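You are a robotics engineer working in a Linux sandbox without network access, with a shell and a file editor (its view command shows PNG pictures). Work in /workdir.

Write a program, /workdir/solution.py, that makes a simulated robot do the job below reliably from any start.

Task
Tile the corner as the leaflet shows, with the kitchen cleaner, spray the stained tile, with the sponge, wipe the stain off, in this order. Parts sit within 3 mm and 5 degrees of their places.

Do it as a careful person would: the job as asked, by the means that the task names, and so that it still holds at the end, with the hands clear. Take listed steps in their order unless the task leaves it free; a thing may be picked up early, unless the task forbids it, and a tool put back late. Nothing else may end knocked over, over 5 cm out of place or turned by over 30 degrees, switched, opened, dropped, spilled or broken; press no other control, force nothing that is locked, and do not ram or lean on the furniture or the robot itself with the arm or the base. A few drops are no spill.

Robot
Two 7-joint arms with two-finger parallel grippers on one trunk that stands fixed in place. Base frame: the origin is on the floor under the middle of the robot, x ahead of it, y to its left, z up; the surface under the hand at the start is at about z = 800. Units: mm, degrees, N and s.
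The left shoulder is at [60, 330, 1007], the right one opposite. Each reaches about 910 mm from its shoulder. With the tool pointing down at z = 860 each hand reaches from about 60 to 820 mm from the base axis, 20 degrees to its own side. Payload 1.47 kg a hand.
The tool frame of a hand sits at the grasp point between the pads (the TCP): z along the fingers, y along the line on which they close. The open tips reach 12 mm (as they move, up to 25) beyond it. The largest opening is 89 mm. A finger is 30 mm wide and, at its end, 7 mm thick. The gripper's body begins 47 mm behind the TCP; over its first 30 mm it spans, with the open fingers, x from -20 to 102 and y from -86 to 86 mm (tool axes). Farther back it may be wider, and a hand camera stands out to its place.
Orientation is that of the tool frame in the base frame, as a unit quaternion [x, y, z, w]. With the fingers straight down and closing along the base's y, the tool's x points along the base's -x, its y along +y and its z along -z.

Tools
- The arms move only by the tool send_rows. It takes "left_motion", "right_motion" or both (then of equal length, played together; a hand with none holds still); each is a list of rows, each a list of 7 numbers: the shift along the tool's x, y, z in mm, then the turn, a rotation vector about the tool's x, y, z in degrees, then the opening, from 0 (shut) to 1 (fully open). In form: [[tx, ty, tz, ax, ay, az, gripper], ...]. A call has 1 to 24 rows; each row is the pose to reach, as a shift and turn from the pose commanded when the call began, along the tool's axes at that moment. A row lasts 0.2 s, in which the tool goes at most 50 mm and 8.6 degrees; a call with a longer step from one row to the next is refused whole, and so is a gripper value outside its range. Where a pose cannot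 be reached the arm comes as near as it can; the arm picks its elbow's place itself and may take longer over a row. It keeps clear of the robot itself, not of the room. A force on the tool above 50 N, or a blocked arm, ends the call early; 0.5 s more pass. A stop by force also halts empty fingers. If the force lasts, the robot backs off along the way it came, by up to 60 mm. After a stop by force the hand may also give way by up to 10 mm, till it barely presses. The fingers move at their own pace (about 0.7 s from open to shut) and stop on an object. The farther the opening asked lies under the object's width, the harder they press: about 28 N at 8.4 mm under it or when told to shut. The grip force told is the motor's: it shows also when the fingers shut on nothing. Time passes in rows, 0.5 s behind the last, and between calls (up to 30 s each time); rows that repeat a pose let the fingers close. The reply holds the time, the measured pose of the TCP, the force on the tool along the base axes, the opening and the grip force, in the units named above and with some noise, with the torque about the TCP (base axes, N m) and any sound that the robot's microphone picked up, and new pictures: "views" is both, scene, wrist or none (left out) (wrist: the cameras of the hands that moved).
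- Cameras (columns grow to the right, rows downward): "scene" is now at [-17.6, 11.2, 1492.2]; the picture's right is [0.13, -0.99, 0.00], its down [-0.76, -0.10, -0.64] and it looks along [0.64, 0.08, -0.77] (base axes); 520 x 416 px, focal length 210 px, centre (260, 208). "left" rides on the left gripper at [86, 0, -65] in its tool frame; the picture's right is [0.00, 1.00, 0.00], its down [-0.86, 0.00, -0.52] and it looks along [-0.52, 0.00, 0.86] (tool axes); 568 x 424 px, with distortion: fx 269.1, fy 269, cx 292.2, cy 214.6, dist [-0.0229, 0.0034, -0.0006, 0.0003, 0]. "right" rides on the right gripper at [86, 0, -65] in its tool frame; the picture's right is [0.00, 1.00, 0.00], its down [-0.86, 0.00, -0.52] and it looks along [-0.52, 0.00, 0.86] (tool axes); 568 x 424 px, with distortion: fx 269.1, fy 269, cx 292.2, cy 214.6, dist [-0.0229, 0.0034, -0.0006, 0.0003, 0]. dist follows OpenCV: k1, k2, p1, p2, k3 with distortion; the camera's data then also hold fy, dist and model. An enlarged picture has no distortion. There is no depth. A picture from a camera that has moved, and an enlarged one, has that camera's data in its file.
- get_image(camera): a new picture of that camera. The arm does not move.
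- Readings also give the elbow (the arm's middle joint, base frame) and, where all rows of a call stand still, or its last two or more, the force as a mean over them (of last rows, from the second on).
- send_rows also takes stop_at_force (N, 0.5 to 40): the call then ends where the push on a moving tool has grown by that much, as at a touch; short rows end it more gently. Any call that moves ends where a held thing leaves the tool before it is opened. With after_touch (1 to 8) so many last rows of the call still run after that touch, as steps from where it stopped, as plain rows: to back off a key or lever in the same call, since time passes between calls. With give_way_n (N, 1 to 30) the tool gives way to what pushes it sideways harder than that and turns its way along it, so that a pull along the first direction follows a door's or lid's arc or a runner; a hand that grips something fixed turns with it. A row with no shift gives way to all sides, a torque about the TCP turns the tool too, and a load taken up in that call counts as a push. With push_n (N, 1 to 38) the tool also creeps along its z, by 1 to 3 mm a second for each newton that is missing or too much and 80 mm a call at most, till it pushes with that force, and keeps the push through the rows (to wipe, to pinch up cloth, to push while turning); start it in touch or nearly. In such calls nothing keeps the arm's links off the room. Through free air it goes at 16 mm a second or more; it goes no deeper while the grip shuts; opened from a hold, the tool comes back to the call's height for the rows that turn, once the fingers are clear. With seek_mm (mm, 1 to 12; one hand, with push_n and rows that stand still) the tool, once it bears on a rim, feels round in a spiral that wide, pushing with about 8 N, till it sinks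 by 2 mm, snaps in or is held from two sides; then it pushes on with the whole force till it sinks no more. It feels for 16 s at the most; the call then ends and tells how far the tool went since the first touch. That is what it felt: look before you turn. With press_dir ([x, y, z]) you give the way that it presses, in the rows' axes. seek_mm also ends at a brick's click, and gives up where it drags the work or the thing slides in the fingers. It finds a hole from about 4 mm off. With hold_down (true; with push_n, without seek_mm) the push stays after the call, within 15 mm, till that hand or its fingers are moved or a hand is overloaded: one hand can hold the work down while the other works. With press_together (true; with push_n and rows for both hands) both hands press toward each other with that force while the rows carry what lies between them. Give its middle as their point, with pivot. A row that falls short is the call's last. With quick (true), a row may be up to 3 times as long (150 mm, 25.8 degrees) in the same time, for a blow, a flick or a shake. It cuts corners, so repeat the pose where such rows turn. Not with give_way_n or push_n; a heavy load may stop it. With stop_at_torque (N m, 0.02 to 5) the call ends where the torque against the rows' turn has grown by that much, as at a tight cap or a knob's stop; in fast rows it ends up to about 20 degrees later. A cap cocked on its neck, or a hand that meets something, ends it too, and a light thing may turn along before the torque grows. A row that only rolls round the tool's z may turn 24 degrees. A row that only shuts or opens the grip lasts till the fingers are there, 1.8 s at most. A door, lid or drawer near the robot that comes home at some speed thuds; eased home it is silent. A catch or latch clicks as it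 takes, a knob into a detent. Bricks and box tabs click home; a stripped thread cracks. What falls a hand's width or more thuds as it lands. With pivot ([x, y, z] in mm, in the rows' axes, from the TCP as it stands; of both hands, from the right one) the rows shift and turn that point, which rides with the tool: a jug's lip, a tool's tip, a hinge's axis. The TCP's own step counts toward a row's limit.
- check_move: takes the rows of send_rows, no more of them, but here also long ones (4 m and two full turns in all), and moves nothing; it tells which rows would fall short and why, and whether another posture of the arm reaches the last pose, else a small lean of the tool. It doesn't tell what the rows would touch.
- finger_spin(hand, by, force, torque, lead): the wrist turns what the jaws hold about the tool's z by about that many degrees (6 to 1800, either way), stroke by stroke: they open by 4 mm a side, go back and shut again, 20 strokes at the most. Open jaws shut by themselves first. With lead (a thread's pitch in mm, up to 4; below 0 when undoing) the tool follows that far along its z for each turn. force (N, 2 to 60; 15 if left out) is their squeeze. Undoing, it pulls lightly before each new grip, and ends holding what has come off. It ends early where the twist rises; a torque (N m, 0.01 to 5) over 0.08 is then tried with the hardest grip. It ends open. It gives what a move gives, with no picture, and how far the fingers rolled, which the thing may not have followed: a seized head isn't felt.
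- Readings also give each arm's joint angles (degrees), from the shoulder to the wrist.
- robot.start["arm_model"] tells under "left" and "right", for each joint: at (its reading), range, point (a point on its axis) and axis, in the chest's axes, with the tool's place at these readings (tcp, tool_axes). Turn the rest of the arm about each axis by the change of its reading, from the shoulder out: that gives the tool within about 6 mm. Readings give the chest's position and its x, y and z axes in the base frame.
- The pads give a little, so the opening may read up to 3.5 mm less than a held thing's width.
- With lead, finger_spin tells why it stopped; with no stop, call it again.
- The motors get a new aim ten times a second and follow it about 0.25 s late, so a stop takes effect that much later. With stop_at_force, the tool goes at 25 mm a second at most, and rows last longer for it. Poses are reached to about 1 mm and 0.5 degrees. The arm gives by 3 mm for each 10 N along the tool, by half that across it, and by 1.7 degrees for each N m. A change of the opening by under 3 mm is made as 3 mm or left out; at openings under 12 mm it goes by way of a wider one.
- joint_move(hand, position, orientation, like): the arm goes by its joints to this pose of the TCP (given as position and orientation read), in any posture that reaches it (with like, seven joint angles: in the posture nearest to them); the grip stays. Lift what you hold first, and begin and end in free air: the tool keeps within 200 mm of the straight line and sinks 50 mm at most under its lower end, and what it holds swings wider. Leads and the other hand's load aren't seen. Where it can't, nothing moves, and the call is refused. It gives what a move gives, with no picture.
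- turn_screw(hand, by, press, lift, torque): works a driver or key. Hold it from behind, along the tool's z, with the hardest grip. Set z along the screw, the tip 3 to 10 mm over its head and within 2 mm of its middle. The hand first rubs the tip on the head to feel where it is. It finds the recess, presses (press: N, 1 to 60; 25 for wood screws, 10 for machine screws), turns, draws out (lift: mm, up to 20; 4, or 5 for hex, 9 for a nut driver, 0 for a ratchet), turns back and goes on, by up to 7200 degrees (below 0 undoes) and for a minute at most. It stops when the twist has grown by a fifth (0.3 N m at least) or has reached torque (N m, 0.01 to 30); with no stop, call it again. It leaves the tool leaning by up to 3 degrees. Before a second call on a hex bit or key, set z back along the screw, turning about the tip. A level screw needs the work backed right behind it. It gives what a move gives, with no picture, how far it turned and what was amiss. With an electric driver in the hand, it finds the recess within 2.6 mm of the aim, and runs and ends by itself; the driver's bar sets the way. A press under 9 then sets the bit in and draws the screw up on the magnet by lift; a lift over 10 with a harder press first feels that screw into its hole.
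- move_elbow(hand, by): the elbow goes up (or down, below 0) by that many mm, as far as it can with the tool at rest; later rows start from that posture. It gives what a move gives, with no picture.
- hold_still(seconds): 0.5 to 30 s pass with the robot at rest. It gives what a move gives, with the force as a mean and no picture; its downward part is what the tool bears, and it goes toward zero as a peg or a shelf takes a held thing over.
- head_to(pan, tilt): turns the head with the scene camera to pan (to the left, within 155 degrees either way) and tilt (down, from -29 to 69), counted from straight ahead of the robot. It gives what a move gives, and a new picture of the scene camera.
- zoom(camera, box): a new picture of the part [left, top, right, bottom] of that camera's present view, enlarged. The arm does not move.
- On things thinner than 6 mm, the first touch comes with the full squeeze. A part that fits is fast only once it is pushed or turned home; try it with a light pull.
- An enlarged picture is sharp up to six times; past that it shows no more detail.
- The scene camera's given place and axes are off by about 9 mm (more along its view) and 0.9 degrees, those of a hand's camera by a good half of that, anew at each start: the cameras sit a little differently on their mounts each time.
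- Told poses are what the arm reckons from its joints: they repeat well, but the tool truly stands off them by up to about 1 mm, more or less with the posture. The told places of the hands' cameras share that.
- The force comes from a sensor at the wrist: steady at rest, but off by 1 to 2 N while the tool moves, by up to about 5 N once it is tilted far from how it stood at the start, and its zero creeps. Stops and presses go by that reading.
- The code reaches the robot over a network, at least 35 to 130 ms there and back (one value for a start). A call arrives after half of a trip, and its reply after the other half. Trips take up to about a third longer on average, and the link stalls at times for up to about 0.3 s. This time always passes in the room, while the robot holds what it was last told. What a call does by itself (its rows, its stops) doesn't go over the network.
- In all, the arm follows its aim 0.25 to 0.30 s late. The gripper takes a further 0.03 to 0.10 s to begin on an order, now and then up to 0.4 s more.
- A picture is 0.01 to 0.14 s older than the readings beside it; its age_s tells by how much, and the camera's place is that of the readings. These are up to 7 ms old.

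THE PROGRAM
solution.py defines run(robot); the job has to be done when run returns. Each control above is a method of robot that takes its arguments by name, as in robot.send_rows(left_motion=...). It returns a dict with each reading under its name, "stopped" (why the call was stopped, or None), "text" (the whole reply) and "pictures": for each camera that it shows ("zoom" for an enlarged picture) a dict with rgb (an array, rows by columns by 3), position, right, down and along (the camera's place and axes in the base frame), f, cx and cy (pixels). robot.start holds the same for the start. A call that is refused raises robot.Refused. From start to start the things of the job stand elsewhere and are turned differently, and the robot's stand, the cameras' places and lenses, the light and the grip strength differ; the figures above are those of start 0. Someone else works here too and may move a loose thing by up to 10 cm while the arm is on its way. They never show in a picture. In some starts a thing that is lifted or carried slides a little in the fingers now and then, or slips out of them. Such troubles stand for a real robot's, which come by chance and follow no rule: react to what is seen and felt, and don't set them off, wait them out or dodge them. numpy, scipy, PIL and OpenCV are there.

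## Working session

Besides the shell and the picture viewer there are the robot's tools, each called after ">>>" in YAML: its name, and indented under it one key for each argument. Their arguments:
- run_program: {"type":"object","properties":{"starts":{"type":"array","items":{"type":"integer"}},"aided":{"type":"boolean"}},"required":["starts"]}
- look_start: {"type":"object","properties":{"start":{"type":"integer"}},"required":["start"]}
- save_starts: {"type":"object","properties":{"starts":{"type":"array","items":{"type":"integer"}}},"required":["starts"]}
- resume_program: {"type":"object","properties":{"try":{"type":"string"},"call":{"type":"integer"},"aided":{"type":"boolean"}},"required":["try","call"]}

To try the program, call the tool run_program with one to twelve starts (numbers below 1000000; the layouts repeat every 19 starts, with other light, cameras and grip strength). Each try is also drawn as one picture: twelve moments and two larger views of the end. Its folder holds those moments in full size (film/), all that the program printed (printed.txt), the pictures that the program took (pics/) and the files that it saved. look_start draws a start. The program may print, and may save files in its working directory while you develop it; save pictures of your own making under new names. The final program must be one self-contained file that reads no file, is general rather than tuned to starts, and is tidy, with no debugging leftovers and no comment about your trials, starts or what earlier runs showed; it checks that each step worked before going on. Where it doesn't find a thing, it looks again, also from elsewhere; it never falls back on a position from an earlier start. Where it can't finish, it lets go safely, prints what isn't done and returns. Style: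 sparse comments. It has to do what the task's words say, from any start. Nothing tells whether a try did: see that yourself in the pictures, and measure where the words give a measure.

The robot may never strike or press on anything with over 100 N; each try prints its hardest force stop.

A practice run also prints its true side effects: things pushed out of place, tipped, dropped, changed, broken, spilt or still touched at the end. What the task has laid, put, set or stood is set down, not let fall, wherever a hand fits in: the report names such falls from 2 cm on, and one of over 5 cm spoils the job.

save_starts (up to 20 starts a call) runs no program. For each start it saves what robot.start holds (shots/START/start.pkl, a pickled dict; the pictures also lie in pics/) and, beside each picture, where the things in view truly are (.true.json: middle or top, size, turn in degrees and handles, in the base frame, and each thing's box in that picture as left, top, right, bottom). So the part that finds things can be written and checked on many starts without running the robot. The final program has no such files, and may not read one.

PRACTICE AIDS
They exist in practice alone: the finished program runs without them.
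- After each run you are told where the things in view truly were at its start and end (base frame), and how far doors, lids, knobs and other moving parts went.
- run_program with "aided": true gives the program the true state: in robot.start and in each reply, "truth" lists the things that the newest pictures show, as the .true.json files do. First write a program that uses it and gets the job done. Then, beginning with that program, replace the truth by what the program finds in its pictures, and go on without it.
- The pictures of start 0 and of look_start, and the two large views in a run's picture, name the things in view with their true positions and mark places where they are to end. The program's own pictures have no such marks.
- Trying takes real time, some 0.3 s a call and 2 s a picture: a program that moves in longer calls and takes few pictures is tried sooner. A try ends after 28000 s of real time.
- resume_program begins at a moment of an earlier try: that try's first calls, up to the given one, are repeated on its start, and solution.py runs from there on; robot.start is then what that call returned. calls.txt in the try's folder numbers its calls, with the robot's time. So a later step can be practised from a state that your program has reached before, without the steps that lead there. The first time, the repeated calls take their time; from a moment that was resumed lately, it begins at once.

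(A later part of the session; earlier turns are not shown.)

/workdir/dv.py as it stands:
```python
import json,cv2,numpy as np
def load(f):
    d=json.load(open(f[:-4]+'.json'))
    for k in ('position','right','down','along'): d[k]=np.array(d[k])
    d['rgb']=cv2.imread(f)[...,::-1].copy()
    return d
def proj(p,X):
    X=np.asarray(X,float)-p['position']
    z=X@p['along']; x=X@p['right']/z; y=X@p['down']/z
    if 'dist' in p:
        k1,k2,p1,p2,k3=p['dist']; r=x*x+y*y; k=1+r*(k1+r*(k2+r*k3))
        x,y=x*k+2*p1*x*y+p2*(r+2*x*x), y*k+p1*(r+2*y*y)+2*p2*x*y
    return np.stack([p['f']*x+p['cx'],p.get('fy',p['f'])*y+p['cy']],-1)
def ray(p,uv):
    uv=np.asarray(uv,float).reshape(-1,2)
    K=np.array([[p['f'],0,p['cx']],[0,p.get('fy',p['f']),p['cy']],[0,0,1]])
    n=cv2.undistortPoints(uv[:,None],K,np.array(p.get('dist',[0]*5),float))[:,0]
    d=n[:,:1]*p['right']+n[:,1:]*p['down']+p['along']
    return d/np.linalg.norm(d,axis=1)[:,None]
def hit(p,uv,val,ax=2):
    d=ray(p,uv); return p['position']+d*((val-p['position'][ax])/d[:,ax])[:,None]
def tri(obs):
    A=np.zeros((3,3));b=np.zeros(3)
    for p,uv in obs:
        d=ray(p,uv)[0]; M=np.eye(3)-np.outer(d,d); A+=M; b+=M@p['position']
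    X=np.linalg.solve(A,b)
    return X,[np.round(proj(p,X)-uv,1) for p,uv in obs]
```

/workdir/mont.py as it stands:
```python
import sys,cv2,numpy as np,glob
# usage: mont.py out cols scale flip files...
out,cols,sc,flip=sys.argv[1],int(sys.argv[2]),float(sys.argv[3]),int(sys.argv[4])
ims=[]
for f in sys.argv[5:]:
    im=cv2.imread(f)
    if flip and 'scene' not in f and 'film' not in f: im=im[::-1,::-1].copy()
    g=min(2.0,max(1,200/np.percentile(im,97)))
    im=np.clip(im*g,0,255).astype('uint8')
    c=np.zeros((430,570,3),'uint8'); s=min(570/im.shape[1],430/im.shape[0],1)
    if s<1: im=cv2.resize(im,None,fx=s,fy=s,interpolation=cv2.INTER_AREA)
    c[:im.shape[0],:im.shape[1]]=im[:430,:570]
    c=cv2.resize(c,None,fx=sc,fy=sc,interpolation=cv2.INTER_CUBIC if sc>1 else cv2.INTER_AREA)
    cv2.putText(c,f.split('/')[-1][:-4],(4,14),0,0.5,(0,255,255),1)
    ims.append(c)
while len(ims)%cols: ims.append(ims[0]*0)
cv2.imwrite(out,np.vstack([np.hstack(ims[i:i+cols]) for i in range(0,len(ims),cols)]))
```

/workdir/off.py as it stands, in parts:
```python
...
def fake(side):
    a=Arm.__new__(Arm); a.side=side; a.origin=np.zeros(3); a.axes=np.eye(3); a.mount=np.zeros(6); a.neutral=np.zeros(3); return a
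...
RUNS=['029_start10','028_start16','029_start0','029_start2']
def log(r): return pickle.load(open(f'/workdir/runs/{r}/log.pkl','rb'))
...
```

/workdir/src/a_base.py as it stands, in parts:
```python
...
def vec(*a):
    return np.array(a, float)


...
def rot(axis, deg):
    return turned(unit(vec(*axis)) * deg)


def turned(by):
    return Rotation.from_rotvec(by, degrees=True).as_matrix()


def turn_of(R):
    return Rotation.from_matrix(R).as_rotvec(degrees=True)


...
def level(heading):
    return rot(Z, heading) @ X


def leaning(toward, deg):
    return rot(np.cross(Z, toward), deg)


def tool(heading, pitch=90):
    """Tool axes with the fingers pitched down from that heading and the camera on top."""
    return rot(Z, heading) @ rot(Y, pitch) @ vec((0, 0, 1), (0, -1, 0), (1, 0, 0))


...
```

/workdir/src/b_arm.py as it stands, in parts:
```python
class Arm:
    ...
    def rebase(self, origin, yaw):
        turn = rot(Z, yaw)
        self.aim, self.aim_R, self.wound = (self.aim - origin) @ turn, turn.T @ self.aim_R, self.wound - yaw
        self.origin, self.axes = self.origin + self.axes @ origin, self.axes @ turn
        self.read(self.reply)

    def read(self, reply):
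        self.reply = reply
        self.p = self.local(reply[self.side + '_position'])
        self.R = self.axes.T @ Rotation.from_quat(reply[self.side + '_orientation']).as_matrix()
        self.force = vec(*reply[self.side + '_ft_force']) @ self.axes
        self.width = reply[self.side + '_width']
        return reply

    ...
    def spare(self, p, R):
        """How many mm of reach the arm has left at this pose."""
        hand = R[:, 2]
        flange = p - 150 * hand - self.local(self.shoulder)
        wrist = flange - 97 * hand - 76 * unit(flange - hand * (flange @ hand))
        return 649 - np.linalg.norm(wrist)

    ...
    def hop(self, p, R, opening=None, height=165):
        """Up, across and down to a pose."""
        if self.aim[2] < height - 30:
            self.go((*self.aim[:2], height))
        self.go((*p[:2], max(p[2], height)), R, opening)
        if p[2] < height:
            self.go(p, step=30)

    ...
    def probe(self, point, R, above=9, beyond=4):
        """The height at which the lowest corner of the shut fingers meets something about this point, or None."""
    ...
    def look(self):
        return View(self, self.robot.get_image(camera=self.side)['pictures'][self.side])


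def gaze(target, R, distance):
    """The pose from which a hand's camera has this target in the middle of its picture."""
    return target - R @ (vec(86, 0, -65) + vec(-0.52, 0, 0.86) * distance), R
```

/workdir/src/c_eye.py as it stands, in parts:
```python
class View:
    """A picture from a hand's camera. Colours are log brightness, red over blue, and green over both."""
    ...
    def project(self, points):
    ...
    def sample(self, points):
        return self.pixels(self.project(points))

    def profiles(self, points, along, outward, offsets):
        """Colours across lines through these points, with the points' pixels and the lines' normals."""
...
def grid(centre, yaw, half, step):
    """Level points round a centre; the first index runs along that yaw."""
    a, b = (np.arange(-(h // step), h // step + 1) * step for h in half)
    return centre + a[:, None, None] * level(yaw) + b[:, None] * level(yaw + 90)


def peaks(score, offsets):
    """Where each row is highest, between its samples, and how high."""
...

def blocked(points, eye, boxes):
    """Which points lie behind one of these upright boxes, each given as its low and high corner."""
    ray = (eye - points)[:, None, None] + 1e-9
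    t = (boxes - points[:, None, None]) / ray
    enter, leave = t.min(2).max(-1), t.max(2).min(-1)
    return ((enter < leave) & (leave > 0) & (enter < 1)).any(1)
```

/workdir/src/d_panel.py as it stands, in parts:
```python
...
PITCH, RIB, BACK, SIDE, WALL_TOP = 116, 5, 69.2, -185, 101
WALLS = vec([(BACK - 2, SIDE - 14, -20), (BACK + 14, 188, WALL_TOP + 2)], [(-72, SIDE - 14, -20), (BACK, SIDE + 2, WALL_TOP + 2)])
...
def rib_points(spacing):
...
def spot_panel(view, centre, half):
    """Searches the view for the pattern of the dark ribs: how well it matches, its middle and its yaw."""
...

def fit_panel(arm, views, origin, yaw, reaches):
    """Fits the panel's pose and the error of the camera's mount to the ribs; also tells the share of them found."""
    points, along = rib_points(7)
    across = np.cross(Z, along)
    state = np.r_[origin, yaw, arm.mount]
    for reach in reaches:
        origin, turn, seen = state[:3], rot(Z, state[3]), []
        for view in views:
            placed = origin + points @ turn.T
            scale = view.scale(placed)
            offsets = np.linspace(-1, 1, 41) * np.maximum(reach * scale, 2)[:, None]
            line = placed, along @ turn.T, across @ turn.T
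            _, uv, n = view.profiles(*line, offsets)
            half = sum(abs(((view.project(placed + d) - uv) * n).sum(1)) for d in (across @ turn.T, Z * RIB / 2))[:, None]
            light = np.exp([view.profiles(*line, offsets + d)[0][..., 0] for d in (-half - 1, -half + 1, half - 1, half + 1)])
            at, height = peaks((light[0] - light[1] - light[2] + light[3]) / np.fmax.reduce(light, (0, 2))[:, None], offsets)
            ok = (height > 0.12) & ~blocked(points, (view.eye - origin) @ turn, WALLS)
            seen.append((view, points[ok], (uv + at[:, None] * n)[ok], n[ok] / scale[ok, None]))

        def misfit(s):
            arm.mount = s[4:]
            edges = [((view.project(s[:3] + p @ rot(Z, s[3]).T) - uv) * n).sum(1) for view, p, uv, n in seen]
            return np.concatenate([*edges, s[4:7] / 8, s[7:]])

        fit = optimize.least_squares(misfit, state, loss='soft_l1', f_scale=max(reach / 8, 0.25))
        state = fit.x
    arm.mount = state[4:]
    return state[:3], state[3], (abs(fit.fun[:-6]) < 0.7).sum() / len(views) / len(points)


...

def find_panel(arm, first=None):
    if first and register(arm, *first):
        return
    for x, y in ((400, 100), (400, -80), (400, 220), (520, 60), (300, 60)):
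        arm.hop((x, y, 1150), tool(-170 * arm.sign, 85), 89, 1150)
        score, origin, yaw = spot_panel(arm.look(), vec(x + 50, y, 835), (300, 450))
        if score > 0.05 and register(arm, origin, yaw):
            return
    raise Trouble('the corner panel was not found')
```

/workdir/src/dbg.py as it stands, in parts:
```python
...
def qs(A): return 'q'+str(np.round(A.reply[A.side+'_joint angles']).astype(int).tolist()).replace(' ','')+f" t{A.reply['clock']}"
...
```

>>> resume_program:
  try: "031_start32"
  call: 56

```text
start 32: the program ran to its end; ended at 115 s after 17 calls; force stops 0; side effects: tile panel is still touched; picture: runs/032_start32/film.png
truly, at the start (base frame, mm): white floor tile middle [285.0, 235.0, 824.0], turned 0.0 degrees; white floor tile middle [258.0, 105.0, 824.0], turned -90.0 degrees; white floor tile middle [258.0, -189.0, 824.0], turned -90.0 degrees; white floor tile middle [258.0, -336.0, 824.0], turned -90.0 degrees; grey floor tile middle [432.0, 215.0, 824.0], turned 0.0 degrees; grey floor tile middle [432.0, 285.0, 824.0], turned 0.0 degrees; grey floor tile middle [258.0, -42.0, 824.0], turned -90.0 degrees; skirting tile middle [479.0, -336.0, 863.0], turned -90.0 degrees; stained tile middle [335.0, -336.0, 863.0], turned -90.0 degrees; skirting tile middle [383.0, -336.0, 863.0], turned -90.0 degrees; skirting tile middle [431.0, -336.0, 863.0], turned -90.0 degrees; kitchen cleaner middle [768.0, -386.0, 935.0], turned -79.0 degrees; sponge middle [623.0, -355.0, 816.0]; tiling leaflet middle [419.0, -675.0, 933.0], turned -110.0 degrees; corner panel middle [406.0, -40.0, 873.0], turned -90.0 degrees; nail brush middle [650.0, -490.0, 817.0], turned -20.0 degrees
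truly, at the end (base frame, mm): white floor tile middle [285.0, 235.0, 824.0], turned 0.0 degrees; white floor tile middle [258.0, 105.0, 824.0], turned -90.0 degrees; white floor tile middle [258.0, -189.0, 824.0], turned -90.0 degrees; white floor tile middle [400.0, -179.0, 840.0], turned 0.0 degrees; grey floor tile middle [432.0, 215.0, 824.0], turned 0.0 degrees; grey floor tile middle [432.0, 285.0, 824.0], turned 0.0 degrees; grey floor tile middle [258.0, -42.0, 824.0], turned -90.0 degrees; skirting tile middle [479.0, -336.0, 863.0], turned -90.0 degrees; stained tile middle [335.0, -336.0, 863.0], turned -90.0 degrees; skirting tile middle [383.0, -336.0, 863.0], turned -90.0 degrees; skirting tile middle [431.0, -336.0, 863.0], turned -90.0 degrees; kitchen cleaner middle [768.0, -386.0, 935.0], turned -79.0 degrees; sponge middle [623.0, -355.0, 816.0]; corner panel middle [406.0, -40.0, 873.0], turned -90.0 degrees; tiling board middle [355.0, -60.0, 816.0], turned -90.0 degrees; plastic tray middle [710.0, -140.0, 826.0], turned -90.0 degrees
truly, parts that move: blue nozzle turns from 0 (shut) to 90 (open) degrees: 0 at the start, 0 to 0 on the way, 0 at the end; blue trigger turns from 0 (shut) to 30 (open) degrees: -0 at the start, -0 to -0 on the way, -0 at the end
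[   6.1 -122.2   62.1] 182.486478690093
      . False [ -12.9 -141.4   45. ] F [ 0.  -0.1 -1.1] w 0.0 M [-0.06, 0.02, -0.01]
      . True [ -12.9 -141.3   33.8] F [-0.2 -0.2  0.8] w 0.0 M [-0.05, -0.01, 0.0]
      . False [ -13.5 -141.6   42.4] F [-0.   0.2 -0.7] w 0.0 M [-0.07, 0.02, 0.0]
 probe 7.71 for [   0. -145.   10.]
      . False [ -57.6 -141.3   44.3] F [ 0.   0.  -0.7] w 0.0 M [-0.05, 0.02, 0.0]
      . True [ -56.5 -141.    33.6] F [-0.1 -0.1  1. ] w 0.0 M [-0.09, -0.01, 0.01]
      . False [ -57.1 -141.6   42.1] F [-0.   0.1 -0.9] w 0.0 M [-0.08, 0.01, 0.0]
 probe 7.51 for [ -45. -145.   10.]
      . False [ -12.9 -121.2   44.7] F [-0.1  0.1 -0.9] w 0.0 M [-0.08, 0.0, 0.01]
      . True [ -13.2 -120.9   33.7] F [-0.1  0.2  0.5] w 0.0 M [-0.1, 0.01, 0.01]
      . False [ -13.3 -121.4   42.5] F [-0.1  0.2 -0.9] w 0.0 M [-0.09, 0.01, 0.02]
 probe 7.61 for [   0. -125.   10.]
      . False [ -27.5 -125.1   44.3] F [ 0.1  0.3 -0.7] w 0.0 M [-0.08, 0.01, 0.0]
      . True [ -26.9 -125.3   33.6] F [-0.2 -0.1  0.7] w 0.0 M [-0.12, 0.0, 0.02]
      . False [ -27.4 -125.7   42.1] F [-0.   0.1 -0.9] w 0.0 M [-0.08, -0.01, 0.0]
 probe 7.62 for [ -40.  -128.5   10. ]
      . False [  51.  -123.8   44.5] F [-6.   0.1 -0.4] w 0.0 M [-0.09, -0.37, 0.37]
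      . True [  51.6 -124.3   44.4] F [-4.6 -1.3  1. ] w 0.0 M [0.1, -0.29, 0.25]
      . True [  51.2 -123.9   44.3] F [-3.8 -0.8  0.5] w 0.0 M [0.05, -0.24, 0.21]
      . True [  51.1 -124.    44.4] F [-3.3 -0.1  0. ] w 0.0 M [-0.01, -0.22, 0.2]
      . False [  51.5 -123.9   53. ] F [-2.4  1.  -2.1] w 0.0 M [-0.2, -0.1, 0.17]
 probe 18.42 for [  40.  -128.5   10. ]
```

```bash
cd /workdir && cat off.py && python3 mont.py v/a.png 4 0.6 0 runs/031_start32/pics/0{06,09,11,13,16,18,20}_left.png runs/031_start32/pics/029_right.png
```

```text
import pickle,time,types,sys,glob
src=''.join(open(f'/workdir/src/{f}').read() for f in sorted(__import__('os').listdir('/workdir/src')) if f[1]=='_' and f[0]<'m')
exec(src)
np.set_printoptions(precision=2,suppress=True,linewidth=170)
def fake(side):
    a=Arm.__new__(Arm); a.side=side; a.origin=np.zeros(3); a.axes=np.eye(3); a.mount=np.zeros(6); a.neutral=np.zeros(3); return a
def mkview(a,l):
    a.p=a.local(l['p']); a.R=a.axes.T@l['R']; a.width=l['width']; return View(a,l['pic'])
RUNS=['029_start10','028_start16','029_start0','029_start2']
def log(r): return pickle.load(open(f'/workdir/runs/{r}/log.pkl','rb'))
def tr(L,name): return [t for l in L if l.get('truth') for t in l['truth'] if t['name']==name]
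def calibrated(r,side,L=None):
    L=L or log(r); a=fake(side)
    V=[mkview(a,l) for l in L if l['side']==side and l['tag']=='calib']
    s,o,y=spot_panel(V[:1],835); o,y,q=fit_panel(a,V[:1],o,y,(8,4)); o,y,q=fit_panel(a,V,o,y,(12,8,4,2,1.5))
    a.origin=o; a.axes=rot(Z,y)
    v=mkview(a,[l for l in L if l['side']==side and l['tag']=='calib'][0])
    a.neutral=np.nanmedian(v.sample(grid(np.zeros(3),0,(50,160),4)),(0,1))
    return a
def glob_(a,p): return a.origin+a.axes@p
```

View /workdir/v/a.png

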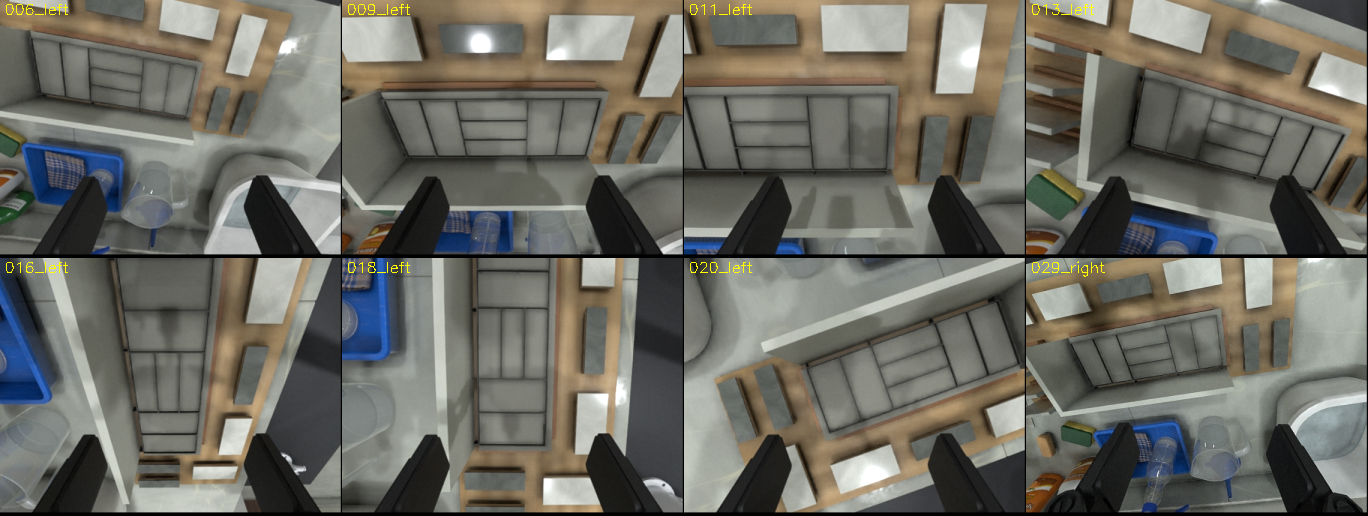

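```bash
cd /workdir && cat > t.py <<'EOF'
exec(open('off.py').read())
L=log('031_start32')
for side,idx in (('left',range(1,7)),('right',range(9,15))):
    a=fake(side); E=[L[i] for i in idx]
    print([ (e['side'],e['tag']) for e in E][:2])
    V=[]
    for e in E:
        a.p=e['p']; a.R=e['R']; a.width=e['width']; V.append(View(a,e['pic']))
    s,o,y=spot_panel(V[0],vec(408,-34,835),(120,240)); print(s,o,y)
    for n in range(1,7):
        for reach in (12,6,3):
            o,y,q=fit_panel(a,V[:n],o,y,(reach,)); print(n,reach,o,round(y,2),round(q,2),a.mount)
EOF
python3 t.py
```

```text
[('left', 'register'), ('left', 'register')]
0.121738285 [408. -30. 835.] 0
1 12 [395.64 -34.61 844.06] 0.22 0.9 [-0.   -0.   -0.   -0.08  1.2  -0.  ]
1 6 [396.63 -33.92 845.08] 0.18 0.99 [ 0.    0.   -0.   -0.24  0.93 -0.  ]
1 3 [396.92 -33.98 845.25] 0.18 0.99 [ 0.    0.   -0.   -0.23  0.87 -0.  ]
2 12 [398.41 -30.81 867.28] 1.86 0.7 [ -1.15   0.07 -22.34  -0.06   1.03  -1.48]
2 6 [394.46 -31.91 878.16] 0.87 0.83 [  2.71   0.04 -33.07  -0.27   0.93  -0.7 ]
2 3 [394.54 -31.96 878.54] 0.85 0.83 [  2.96   0.02 -33.27  -0.27   0.85  -0.69]
3 12 [390.53 -37.61 877.71] 0.53 0.59 [  5.19  -4.32 -31.51  -0.16   1.06  -0.28]
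3 6 [388.45 -37.23 880.06] 0.2 0.71 [  6.6   -3.64 -34.29  -0.27   1.19   0.01]
3 3 [388.51 -37.92 879.98] 0.25 0.71 [  6.61  -4.33 -34.18  -0.24   1.19  -0.03]
4 12 [392.7  -41.24 878.67] 0.63 0.61 [  4.29  -7.79 -32.15  -0.08   0.78  -0.3 ]
4 6 [392.94 -41.06 879.43] 0.6 0.63 [  4.13  -7.45 -32.88  -0.05   0.78  -0.28]
4 3 [393.12 -40.95 879.79] 0.57 0.64 [  4.05  -7.31 -33.12  -0.05   0.76  -0.27]
5 12 [392.94 -40.95 877.24] 0.58 0.49 [  3.76  -7.61 -30.7   -0.15   0.82  -0.21]
5 6 [393.13 -40.86 879.32] 0.54 0.51 [  3.51  -7.28 -33.09  -0.1    0.87  -0.22]
5 3 [393.29 -40.74 879.75] 0.53 0.51 [  3.59  -7.11 -33.32  -0.08   0.82  -0.22]
6 12 [391.93 -41.23 873.42] 0.55 0.38 [  4.29  -7.71 -26.89  -0.16   0.82  -0.19]
6 6 [391.83 -41.48 875.26] 0.69 0.45 [  4.59  -7.83 -28.79  -0.04   0.82  -0.37]
6 3 [391.71 -41.92 876.73] 0.71 0.5 [  5.25  -8.32 -29.94  -0.02   0.74  -0.4 ]
[('right', 'register'), ('right', 'register')]
0.1753358 [400. -30. 835.] 0
1 12 [398.83 -34.5  837.34] -0.3 0.98 [-0.    0.    0.    0.61 -0.17  0.  ]
1 6 [398.95 -34.52 837.45] -0.3 0.97 [ 0.    0.    0.    0.62 -0.2   0.  ]
1 3 [399.17 -34.56 837.58] -0.3 0.97 [ 0.   -0.    0.    0.62 -0.25  0.  ]
2 12 [399.65 -36.74 832.43] -0.89 0.73 [ 0.03 -0.03  5.03  0.71 -0.26  0.62]
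2 6 [399.36 -36.51 832.39] -0.82 0.8 [ 0.44 -0.02  5.21  0.71 -0.31  0.53]
2 3 [399.51 -36.52 832.74] -0.83 0.8 [ 0.44 -0.01  4.96  0.71 -0.34  0.55]
3 12 [400.62 -30.93 833.31] -0.55 0.75 [-1.62  3.83  4.62  0.48 -0.21  0.24]
3 6 [400.64 -31.15 833.69] -0.54 0.78 [-1.6   3.55  4.37  0.47 -0.23  0.22]
3 3 [400.55 -31.76 834.26] -0.5 0.79 [-1.41  2.88  3.9   0.48 -0.26  0.17]
4 12 [400.3  -34.49 835.62] -0.28 0.75 [-1.15 -0.08  2.54  0.53 -0.29  0.  ]
4 6 [400.24 -34.52 835.54] -0.25 0.79 [-1.06 -0.23  2.7   0.53 -0.31 -0.04]
4 3 [400.26 -34.52 835.81] -0.25 0.79 [-1.02 -0.18  2.53  0.53 -0.33 -0.03]
5 12 [400.33 -34.54 835.87] -0.21 0.73 [-1.28 -0.25  2.1   0.54 -0.25 -0.04]
5 6 [400.32 -34.51 835.93] -0.21 0.76 [-1.16 -0.27  2.2   0.53 -0.29 -0.07]
5 3 [400.32 -34.52 836.02] -0.21 0.76 [-1.12 -0.29  2.21  0.53 -0.3  -0.07]
6 12 [400.3  -34.44 836.12] -0.14 0.75 [-0.61 -1.01  2.55  0.41 -0.44 -0.16]
6 6 [400.29 -34.44 836.17] -0.15 0.76 [-0.59 -1.01  2.59  0.4  -0.45 -0.16]
6 3 [400.28 -34.44 836.21] -0.16 0.76 [-0.6  -1.06  2.59  0.4  -0.45 -0.16]
```

```bash
cd /workdir && python3 - <<'EOF'
s=open('src/d_panel.py').read()
old=s[s.index('def fit_panel'):s.index('def find_panel')]
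new='''def fit_panel(arm, views, origin, yaw, reaches, give=0.05):
    """Fits the panel's pose and the error of the camera's mount to the ribs; also tells the share of them found."""
    points, along = rib_points(7)
    across = np.cross(Z, along)
    state, floor = np.r_[origin, yaw, arm.mount], origin[2]
    for reach in reaches:
        origin, turn, seen = state[:3], rot(Z, state[3]), []
        for view in views:
            placed = origin + points @ turn.T
            scale = view.scale(placed)
            offsets = np.linspace(-1, 1, 41) * np.maximum(reach * scale, 2)[:, None]
            line = placed, along @ turn.T, across @ turn.T
            _, uv, n = view.profiles(*line, offsets)
            half = sum(abs(((view.project(placed + d) - uv) * n).sum(1)) for d in (across @ turn.T, Z * RIB / 2))[:, None]
            light = np.exp([view.profiles(*line, offsets + d)[0][..., 0] for d in (-half - 1, -half + 1, half - 1, half + 1)])
            at, height = peaks((light[0] - light[1] - light[2] + light[3]) / np.fmax.reduce(light, (0, 2))[:, None], offsets)
            ok = (height > 0.12) & ~blocked(points, (view.eye - origin) @ turn, WALLS)
            seen.append((view, points[ok], (uv + at[:, None] * n)[ok], n[ok] / scale[ok, None]))

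        def edges(s):
            arm.mount = s[4:]
            return np.concatenate([((view.project(s[:3] + p @ rot(Z, s[3]).T) - uv) * n).sum(1) for view, p, uv, n in seen])

        def misfit(s):
            return np.r_[softened(edges(s), max(reach / 8, 0.4)), (s[2] - floor) / give, s[4:] / (3, 3, 4, 0.4, 0.4, 0.4)]

        state = optimize.least_squares(misfit, state).x
    return state[:3], state[3], (abs(edges(state)) < 0.7).sum() / len(views) / len(points)


def register(arm, origin, yaw):
    """Looks at the empty panel from several sides, touches its floor and makes it the arm's work frame, if it is there."""
    def view_from(heading, pitch, distance, side):
        arm.hop(*gaze(origin + level(yaw + 90) * side * arm.sign, tool(yaw - heading * arm.sign, pitch), distance), 89, origin[2] + 130)
        return arm.look()

    arm.mount = np.zeros(6)
    views = [view_from(180, 90, 300, 40)]
    origin, yaw, share = fit_panel(arm, views, *spot_panel(views[0], origin, (120, 240))[1:], (12, 6, 3), give=30)
    floor = share > 0.6 and arm.probe(origin + level(yaw + 90) * 87 * arm.sign, arm.aim_R, above=20, beyond=20)
    if not floor:
        return False
    origin = vec(*origin[:2], floor - 0.4)
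    origin, yaw, _ = fit_panel(arm, views, origin, yaw, (12, 6, 3))
    for stance in ((180, 75, 240, 130), (165, 75, 240, -70), (90, 90, 240, -10), (90, 65, 240, 80), (20, 60, 240, 110)):
        views.append(view_from(*stance))
        origin, yaw, _ = fit_panel(arm, views, origin, yaw, (14, 9, 5, 3))
    origin, yaw, share = fit_panel(arm, views, origin, yaw, (2, 1.5))
    if share < 0.5 or np.linalg.norm(arm.mount[:3]) > 20:
        arm.mount = np.zeros(6)
        return False
    arm.neutral = np.nanmedian(views[0].sample(grid(origin, yaw, (50, 160), 4)), (0, 1))
    arm.rebase(origin, yaw)
    return True


'''
s=s.replace(old,new); open('src/d_panel.py','w').write(s)
s=open('src/c_eye.py').read()
s=s.replace('''def blocked(''','''def softened(misses, scale):
    """Misses weighted so that stray ones count little in a fit."""
    return np.sign(misses) * scale * np.sqrt(np.log1p((misses / scale) ** 2))


def blocked(''')
open('src/c_eye.py','w').write(s)
EOF
cat > t.py <<'EOF'
exec(open('off.py').read())
import copy
rng=np.random.default_rng(0)
sets=[]
L=log('031_start32')
sets+= [('32L',[L[i] for i in range(1,7)],(400.2,-34.3)),('32R',[L[i] for i in range(9,15)],(400.2,-34.3))]
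for r,t in zip(RUNS,[(400.2,15.7),(500.2,115.7),(400.2,165.7),(500.2,65.7)]):
    L=log(r)
    for side in ('left','right'):
        sets.append((r[4:]+side[0],[l for l in L if l['side']==side and l['tag']=='calib'],t))
for name,E,t in sets:
  for trial in range(3):
    a=fake(E[0]['side']); V=[]
    d=rng.normal(size=3)*(3,3,4)*(trial>0); dr=turned(rng.normal(size=3)*0.4*(trial>0))
    for e in E:
        a.p=e['p']; a.R=e['R']; a.width=e['width']; v=View(a,e['pic']); v.told=v.told+v.R@d; v.told_axes=v.R@dr@v.R.T@v.told_axes; V.append(v)
    s,o,y=spot_panel(V[0],vec(*t,835),(120,240)); o,y,q1=fit_panel(a,V[:1],o,y,(12,6,3),give=30); o1=o.copy()
    o=vec(*o[:2],835); o,y,_=fit_panel(a,V[:1],o,y,(12,6,3)); qs=[]
    for n in range(2,len(V)+1):
        o,y,q=fit_panel(a,V[:n],o,y,(14,9,5,3)); qs.append(q)
    o,y,q=fit_panel(a,V,o,y,(2,1.5))
    print(name,'first',(o1-(*t,835)).round(0),round(q1,2),np.array(qs),'end',o-(*t,835),round(y,2),round(q,2),(a.mount+np.r_[d,turn_of(dr)]).round(1))
EOF
time python3 t.py
```

```text
32L first [-1. -0. 12.] 0.96 [0.91 0.89 0.92 0.91 0.93] end [-0.32  0.12  0.01] 0.03 0.93 [-3.  -0.3 10.4 -0.3  0.9  0.2]
32L first [-4.  4. 15.] 0.95 [0.91 0.87 0.92 0.91 0.93] end [-0.33  0.13  0.01] 0.03 0.93 [-2.9 -0.4 10.5 -0.3  0.8  0.1]
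32L first [ -5. 236.   7.] 0.25 [0.26 0.18 0.15 0.17 0.13] end [ -6.58 239.96   0.  ] -0.74 0.14 [-2.3  6.1  8.3 -0.7 -0.6  0.4]
32R first [-2.  1.  3.] 0.97 [0.8  0.79 0.8  0.74 0.74] end [ 0.24 -0.13  0.03] -0.16 0.73 [-1.7 -0.8  3.3  0.4 -0.3 -0.1]
32R first [-4.  1.  6.] 0.96 [0.79 0.77 0.8  0.74 0.74] end [ 0.23 -0.12  0.04] -0.15 0.74 [-1.6 -0.9  3.4  0.4 -0.3 -0.2]
32R first [ 1. -1.  3.] 0.97 [0.8  0.78 0.79 0.74 0.73] end [ 0.24 -0.14  0.03] -0.16 0.73 [-1.8 -0.7  3.2  0.4 -0.2 -0.1]
start10l first [11.  4. -6.] 0.99 [0.9  0.85 0.87 0.88 0.9 ] end [ 0.1   0.73 -0.04] 0.14 0.89 [ 9.8 -1.9 -6.7  0.   0.5  0.4]
start10l first [ 5.  4. -8.] 0.99 [0.92 0.87 0.89 0.89 0.9 ] end [-0.    0.73 -0.04] 0.02 0.9 [ 9.8 -1.6 -6.7 -0.   0.5  0.5]
start10l first [ 5.  8. -8.] 0.99 [0.92 0.87 0.88 0.88 0.9 ] end [ 0.05  0.74 -0.04] 0.07 0.9 [ 9.9 -1.8 -6.6 -0.   0.5  0.5]
start10r first [-0. -4.  4.] 0.99 [0.86 0.85 0.83 0.78 0.82] end [0.14 0.12 0.05] -0.05 0.82 [-1.1  3.6  4.6  0.2  0.2 -0.1]
start10r first [ 1. -7. -3.] 0.99 [0.86 0.85 0.83 0.78 0.82] end [0.12 0.12 0.04] -0.03 0.82 [-1.1  3.4  4.6  0.2  0.2 -0.1]
start10r first [-5.  0.  2.] 0.98 [0.86 0.84 0.83 0.79 0.82] end [0.2  0.13 0.04] -0.14 0.82 [-1.   3.7  4.7  0.1  0.2  0. ]
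start16l first [-5. -2.  8.] 0.97 [0.89 0.84 0.85 0.84 0.85] end [ 0.77  1.66 -0.  ] 0.04 0.84 [-6.8  3.   8.1 -0.5  0.4  0.2]
start16l first [-5.  5.  7.] 0.97 [0.89 0.84 0.85 0.84 0.84] end [ 0.78  1.67 -0.01] 0.06 0.84 [-6.8  2.9  8.1 -0.5  0.4  0.2]
start16l first [-1. -3.  6.] 0.97 [0.89 0.85 0.86 0.84 0.85] end [0.69 1.67 0.  ] -0.06 0.84 [-6.8  3.3  8.1 -0.5  0.4  0.3]
start16r first [-1. -2. -5.] 0.99 [0.87 0.87 0.87 0.81 0.78] end [-0.32  0.5  -0.  ] 0.34 0.78 [-0.1  1.  -3.4 -0.2 -0.  -0.1]
start16r first [-2. -4.  1.] 0.98 [0.87 0.87 0.86 0.8  0.78] end [-0.3   0.52 -0.  ] 0.28 0.78 [-0.3  1.  -3.4 -0.2  0.  -0.1]
start16r first [ 0. -5. -7.] 0.97 [0.86 0.87 0.86 0.8  0.78] end [-0.31  0.5  -0.01] 0.31 0.78 [-0.1  1.  -3.3 -0.2 -0.  -0.1]
start0l first [ 6. -2. -4.] 0.93 [0.88 0.84 0.82 0.81 0.81] end [-0.77  0.68 -0.04] -0.22 0.81 [ 4.3  1.8 -5.5 -0.3  0.9  0. ]
start0l first [  3.  -6. -10.] 0.97 [0.88 0.83 0.82 0.81 0.81] end [-0.83  0.68 -0.04] -0.31 0.81 [ 4.3  2.  -5.5 -0.3  0.9  0.1]
start0l first [ 4.  3. -4.] 0.92 [0.88 0.84 0.81 0.82 0.81] end [-0.76  0.7  -0.04] -0.22 0.81 [ 4.4  1.7 -5.4 -0.3  0.9  0. ]
start0r first [ 4. -7. -6.] 0.99 [0.91 0.91 0.88 0.79 0.77] end [-0.69  1.42 -0.04] 0.62 0.77 [ 5.3  7.  -6.   0.5 -0.2 -0.4]
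start0r first [ 2. -5. -8.] 0.99 [0.9  0.91 0.88 0.79 0.77] end [-0.62  1.43 -0.04] 0.56 0.77 [ 5.2  7.2 -6.1  0.5 -0.2 -0.4]
start0r first [11. -4. -8.] 0.99 [0.9  0.91 0.88 0.8  0.77] end [-0.65  1.42 -0.04] 0.59 0.77 [ 5.2  7.1 -6.1  0.5 -0.1 -0.4]
start2l first [-5. -5. -2.] 0.99 [0.87 0.81 0.81 0.82 0.81] end [-0.76  1.34 -0.06] -0.21 0.82 [-2.9  5.  -0.4  0.  -0.2 -0.5]
start2l first [-4. -3.  2.] 0.99 [0.88 0.84 0.83 0.83 0.82] end [-0.68  1.32 -0.07] -0.09 0.82 [-3.   4.6 -0.4  0.  -0.2 -0.6]
start2l first [-6. -3.  3.] 0.98 [0.88 0.8  0.84 0.84 0.82] end [-0.75  1.32 -0.06] -0.21 0.82 [-3.   4.7 -0.5 -0.  -0.2 -0.5]
start2r first [-4.  2.  8.] 0.99 [0.87 0.86 0.83 0.74 0.76] end [0.98 0.02 0.05] 0.09 0.76 [-4.1 -2.3  8.4  0.4 -0.  -0.4]
start2r first [-9.  4.  3.] 0.99 [0.86 0.86 0.83 0.74 0.76] end [1.   0.01 0.04] 0.05 0.75 [-4.1 -2.1  8.3  0.5 -0.  -0.3]
start2r first [-4.  1. 15.] 0.98 [0.88 0.87 0.83 0.74 0.76] end [0.94 0.01 0.06] 0.17 0.76 [-3.6 -2.2  8.6  0.5 -0.2 -0.4]
real	0m31.649s
user	0m31.618s
sys	0m0.208s
```

```bash
cd /workdir && cat ex_skirt.py; echo ------; cat ex_bottle1.py; echo -----; cat lay.py | head -40
```

```text
def pick(A,c,e):
    Q=rot(Z,-90)@DOWN; p=V(c[0],c[1],916-e+tip(9))
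    A.go([*A.p[:2],1020]); A.go([*p[:2],1020],Q,25); A.settle(p,Q,step=25)
    A.grip(0); A.say('grip'); h=V(0,0,A.p[2]-811)
    A.go(A.ap+Z*30,step=10); A.go([*p[:2],1090],step=20); A.say('lift')
    return h
def stand(A,h,c,n,u,th,name,lean=6,psi=3,deep=8):
    Q0=rot(Z,th)@DOWN
    def pose(K,psi):
        M=rot(np.cross(Z,n),lean)@rot(np.cross(Z,u),psi)
        b=K-M@(u*56.5-n*4.5)
        return b-M@Q0@h, M@Q0
    K=c+u*57
    p,Q=pose(K-u*1.5+n*6+Z*20,psi)
    A.go([*(p+n*10)[:2],1090],Q0,step=20,astep=5); A.go(p+n*10+Z*40,Q,step=20,astep=2); A.go(p,Q,step=15); A.say('hover'); A.r.get_image(camera=A.side)
    A.go(*pose(K-u*1.5+n*3+Z*6,psi),step=5)
    print(A.touch(-n*6,2,.6), (A.p-pose(K-u*1.5+Z*6,psi)[0])@n)
    K=K+n*((A.p-pose(K-u*1.5+Z*6,psi)[0])@n+.2)
    rep=A.go(*pose(K-u*1.5-Z*3,psi),step=1,stop_at_force=4); A.say('in %s'%bool(rep['stopped']))
    rep=A.go(*pose(K+u*.8-Z*3,psi),step=1); A.say('side')
    rep=A.go(*pose(K+u*.3-Z*3,0),step=1,astep=.6,stop_at_force=4); A.say('level %s'%bool(rep['stopped']))
    rep=A.go(*pose(K+n*.3-Z*deep,0),step=1,stop_at_force=3); A.say('deep %s'%bool(rep['stopped']))
    tr(A.r,A.side,name,c)
    A.grip(14); A.say('open'); tr(A.r,A.side,name,c)
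    A.go(A.ap+Z*40,step=10); tr(A.r,A.side,name,c)
def run(robot):
    R=Arm(robot,'right'); L=Arm(robot,'left')
    L.go([250,450,1150],DOWN)
    x0,y0=400.2,15.7
    h=pick(R,(335,-286),12); stand(R,h,V(x0+69.2,y0,840),-X,Y,-90,'stained tile')
    h=pick(R,(383,-286),12); stand(R,h,V(x0+69.2,y0+116,840),-X,Y,-90,'skirting tile',deep=6)
    h=pick(R,(431,-286),9); stand(R,h,V(x0+69.2,y0-116,840),-X,-Y,-90,'skirting tile',lean=5,deep=9)
    h=pick(R,(479,-286),12); stand(R,h,V(x0,y0-185,840),Y,-X,-180,'skirting tile')
------
import dv
def pick_skirt(A,c,e=12):
    Q=tool(90); p=vec(c[0],c[1],916-e+tip(9))
    A.go([*A.p[:2],1020]); A.go([*p[:2],1020],Q,25); A.go(p,step=25)
    A.grip(0); h=vec(0,0,A.p[2]-811)
    A.shift(Z*30,step=10); A.go([*p[:2],1090],step=20)
    return h
def stand(A,h,c,n,u,Q0,lean=6,psi=3,deep=8):
    def pose(K,psi):
        M=rot(np.cross(Z,n),lean)@rot(np.cross(Z,u),psi)
        b=K-M@(u*56.5-n*4.5)
        return b-M@Q0@h, M@Q0
    K=c+u*57
    p,Q=pose(K-u*1.5+n*6+Z*20,psi)
    A.go([*(p+n*10)[:2],1090],Q0,step=20,turn=5); A.go(p+n*10+Z*40,Q,step=20,turn=2); A.go(p,Q,step=15)
    A.go(*pose(K-u*1.5+n*3+Z*6,psi),step=5)
    A.touch(-n*6,2,.6)
    K=K+n*((A.p-pose(K-u*1.5+Z*6,psi)[0])@n+.2)
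    A.go(*pose(K-u*1.5-Z*3,psi),step=1,stop_at_force=4)
    A.go(*pose(K+u*.8-Z*3,psi),step=1)
    A.go(*pose(K+u*.3-Z*3,0),step=1,turn=.6,stop_at_force=4)
    A.go(*pose(K+n*.3-Z*deep,0),step=1,stop_at_force=3)
    A.grip(14); A.shift(Z*40,step=10)
def bottle(robot,cam='right'):
    t=truth(robot.get_image(camera=cam),'kitchen cleaner')
    if not t: t=truth(robot.get_image(camera='scene'),'kitchen cleaner')
    t=t[0]; az=wrap(t['yaw']+180); c=np.array(t['centre'])-2.7*level(az); c[2]=t['foot_top_z'][0]
    print('  BOTTLE',c,az,t['tilt']); return c,az
def head_hold(c,h,pitch):
    return c+Z*258-level(h)*np.interp(pitch,[20,50,90],[14,8,0]),tool(h,pitch)
def take(A,p,R,opening):
    A.go(p-R[:,2]*70+Z*70*(1+R[2,2]),R,opening,step=30); A.say('pre'); A.go(p-R[:,2]*55,step=25); A.go(p,step=5,stop_at_force=3); A.grip(0); A.say('took')
def release(A,p,R,opening):
    A.go(p+Z*6,R,step=15,turn=4); A.touch(-Z*12,5); A.say('down'); A.grip(opening); A.shift(-R[:,2]*70,step=15); A.shift(Z*70*(1+R[2,2]))
def run(robot):
    R=Arm(robot,'right'); L=Arm(robot,'left')
    L.go([280,480,1200],tool(-135))
    P=truth(robot.start,'corner panel')[0]['centre']; x0,y0=P[0]-5.8,P[1]+5.7
    for i in range(4):
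        try: h=pick_skirt(R,(P[0]-71,P[1]-296)); break
        except Slipped: R.say('SLIP'); R.grip(25)
    stand(R,h,vec(x0+69.2,y0,840),-X,Y,tool(90))
    view(R,x0,y0); R.go([*R.p[:2],1150]); R.go([520,-250,1250],tool(0,60)); R.say('look')
    c0,az=bottle(robot); a0=azimuth(c0-R.points[0]); h0=a0+wrap(az-a0,180); best=None
    for mis in range(0,25,5):
        for pit in (50,40,30,20):
            h=h0-np.sign(h0-a0)*mis; sc=min(R.spare(*head_hold(c0,h,pit)),50)-mis*.7+pit*.3
            if best is None or sc>best[0]: best=sc,h,pit
    _,h1,pit=best; print(best)
    p0,Q0=head_hold(c0,h1,pit); take(R,p0,Q0,60); R.shift(Z*30,step=8); R.say('lift'); bottle(robot)
    S=vec(x0-6,np.clip(40,y0-60,y0+100),840); h2=20
    p,Q=head_hold(S,h2,pit)
    R.follow([(p0+vec(-60,0,150),Q0),(p+Z*130,Q)],step=20,turn=4); R.say('over')
    release(R,p,Q,60); c,H=bottle(robot)
    h3=75+wrap(H-75,180); H1=30; turn=wrap(H1-H)
    if abs(turn)>150: h3,turn=h3+180*(turn<0) if h3<0 else h3,turn
    if h3+turn>200 or h3+turn<-90: h3-=180*np.sign(turn)
    print('turn',H,h3,turn)
    take(R,*head_hold(c,h3,90),60); R.shift(Z*8,step=4); release(R,*head_hold(S,h3+turn,90),60); c,H=bottle(robot)
    Q=tool(H,15); p=c+rot(Z,H)@vec(-16,0,97)
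    R.go(p-level(H)*130+Z*260,tool(H,70)); R.say('back'); R.go(p-Q[:,2]*110+Z*60,Q,89); R.say('low')
    R.go(p-Q[:,2]*80); R.go(p,step=5,stop_at_force=3); R.grip(0); R.say('body'); robot.get_image(camera='right')
    R.go(p+Z*30,step=8); R.say('lift')
    B=rot(Z,-10)@rot(Y,50); N=vec(x0+60,y0,875)-B[:,0]*190; O=N-B@vec(58,0,259)
    R.go(vec(p[0]-120,y0,1010),Q,step=15); R.go(O+B@vec(-16,0,97),B@tool(0,15),step=15,turn=4); R.say('aim'); bottle(robot)
    QL=B@tool(-90,20); T=O+B@vec(15,0,204)
    L.go(T-QL[:,2]*120+Z*100,tool(-100,70)); L.say('near')
    L.go(T-QL[:,2]*100,QL,80); L.say('side'); robot.get_image(camera='left'); L.go(T-QL[:,2]*10,QL,step=10); L.say('trigger'); robot.get_image(camera='left')
    robot.get_image(camera='scene')
    for i in range(3):
        L.grip(0); L.say('squeeze'); rep=L.reply; print(extra(rep),rep['left_finger_force']); rep=robot.get_image(camera='left'); print([t['now'] for t in rep['truth'] if 'cleaner trig' in t['name']])
        L.grip(72); print(extra(L.reply))
    L.go(T-QL[:,2]*140,QL); robot.get_image(camera='scene'); L.go([280,480,1200],tool(-135))
    R.go(vec(p[0]-120,y0,1010),Q,step=15,turn=4); R.go(p+Z*30,step=15); R.go(p+Z*5); R.touch(-Z*10,5); R.grip(89); R.go(p-Q[:,2]*110+Z*10,step=15); bottle(robot)

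    R.go(p-level(H)*130+Z*260,tool(H,70))
    take(R,*head_hold(c,h3+turn,90),60); R.shift(Z*8,step=4); release(R,*head_hold(S,h3,90),60); c,H=bottle(robot)
    p,Q=head_hold(c,h2,pit); take(R,p,Q,60); R.shift(Z*30,step=8)
    R.follow([(p+Z*130,Q),(p0+vec(-60,0,150),Q0),(p0+Z*40,Q0)],step=20,turn=4); release(R,p0,Q0,60); bottle(robot)
    R.go([480,-250,1150],tool(0,80)); view(R,x0,y0)
    sp=vec(*truth(robot.start,'sponge')[0]['centre'])
    R.go([*R.p[:2],1050]); R.go([sp[0]-40,sp[1],1030],tool(0,90)); pic=robot.get_image(camera='right')['pictures']['right']
    im=pic['rgb'].astype(float); m=(im[...,1]>im[...,0]*1.15)&(im[...,1]>im[...,2]*1.15)
    v,u=np.nonzero(m); d=(u-pic['cx'])[:,None]/pic['f']*vec(*pic['right'])+(v-pic['cy'])[:,None]/pic['f']*vec(*pic['down'])+vec(*pic['along'])
    P=vec(*pic['position'])+d*((832-pic['position'][2])/d[:,2])[:,None]; P=P[np.linalg.norm(P[:,:2]-sp[:2],axis=1)<62,:2]
    (cx,cy),(a,b),ang=cv2.minAreaRect(P.astype('f4')); ang+=90*(a<b); print('sponge',cx,cy,a,b,ang)
    hs=45+wrap(ang-45,180); g=vec(sp[0],sp[1],832-22+tip(55))
    R.go(g+Z*80,tool(hs),85); R.go(g,step=10); R.grip(45); R.say('sponge'); R.shift(Z*40,step=10); R.go([*g[:2],1030]); robot.get_image(camera='right')
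    w=vec(x0+60-45,y0,g[2]-802+852)
    R.go(w+vec(-20,0,140),tool(180)); R.go(w-X*8); R.touch(X*14,3); R.say('touch'); robot.get_image(camera='right')
    w=R.aim.copy()
    for i in range(3):
        R.follow([(w+vec(0,35,0),R.aim_R),(w+vec(0,-35,0),R.aim_R),(w+vec(0,-35,12),R.aim_R),(w+vec(0,35,12),R.aim_R),(w,R.aim_R)],step=15,push_n=6,press_dir=(R.aim_R.T@X).tolist()); R.say('wipe'); print(extra(R.reply))
        w=R.aim.copy(); R.shift(-X*40); robot.get_image(camera='right'); R.go(w)
    R.shift(-X*30); R.shift(Z*130); view(R,x0,y0)
def view(A,x0,y0):
    A.go([*A.p[:2],1050]); A.go([x0-20,y0,1050],tool(0,75)); A.go([x0-20,y0,960],tool(0,55)); A.say('view'); A.robot.get_image(camera='right'); A.robot.zoom(camera='right',box=[184,100,384,250]); A.go([x0-20,y0,1050],tool(0,75))
-----
import json,glob,numpy as np
LAY={}
for n in range(19):
    T={}
    for f in glob.glob(f'/workdir/shots/{n}/pics/*.true.json'):
        j=json.load(open(f))
        for t in (j if isinstance(j,list) else j['things']): T[t['name']]=t
    LAY[n]=T
```

```bash
cd /workdir && cat > t.py <<'EOF'
exec(open('off.py').read())
def arm(side,px,py):
    a=fake(side); a.sign=1 if side=='left' else -1; a.shoulder=vec(60,330*a.sign,1007); a.origin=vec(px-5.8,py+5.7,835); return a
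for px,py in [(406,160),(406,110),(406,60),(406,10),(406,-40),(456,110),(456,10),(456,-40),(506,60),(506,110)]:
    s=f'{px},{py}: '
    for side in ('right','left'):
        a=arm(side,px,py)
        for pitch in (90,75,60):
            R=tool(-90*a.sign,pitch)
            if side=='left' and pitch<90: continue
            s+=f'| {side}{pitch} '+' '.join('%4d'%a.spare(vec(*p),Q) for p,Q in [((-18,-302,232),R),((78,-302,232),R),((50,116,135),leaning(-X,6)@leaning(Y,3)@R),((50,0,135),leaning(-X,6)@R)])
    print(s)
EOF
python3 t.py
```

```text
406,160: | right90  219  156  -30   72| right75  251  184   25  124| right60  285  212   77  172| left90   70   18  296  267
406,110: | right90  235  171   10  109| right75  260  192   65  159| right60  287  215  116  205| left90   34  -14  289  247
406,60: | right90  246  181   49  144| right75  264  196  102  191| right60  283  212  152  234| left90   -3  -50  277  223
406,10: | right90  253  187   87  176| right75  262  195  138  220| right60  273  204  186  260| left90  -42  -86  260  195
406,-40: | right90  255  189  123  206| right75  255  189  172  246| right60  258  191  217  282| left90  -82 -125  238  164
456,110: | right90  203  133  -16   78| right75  226  153   36  126| right60  250  174   84  168| left90    9  -43  248  209
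456,10: | right90  220  149   57  142| right75  228  156  106  183| right60  238  164  150  220| left90  -64 -113  221  160
456,-40: | right90  222  150   92  170| right75  222  151  138  207| right60  225  153  180  239| left90 -103 -150  201  131
506,60: | right90  178  103   -8   77| right75  193  116   39  119| right60  209  129   83  155| left90  -52 -107  194  147
506,110: | right90  168   94  -45   45| right75  189  112    5   90| right60  211  131   50  130| left90  -16  -74  204  168
```

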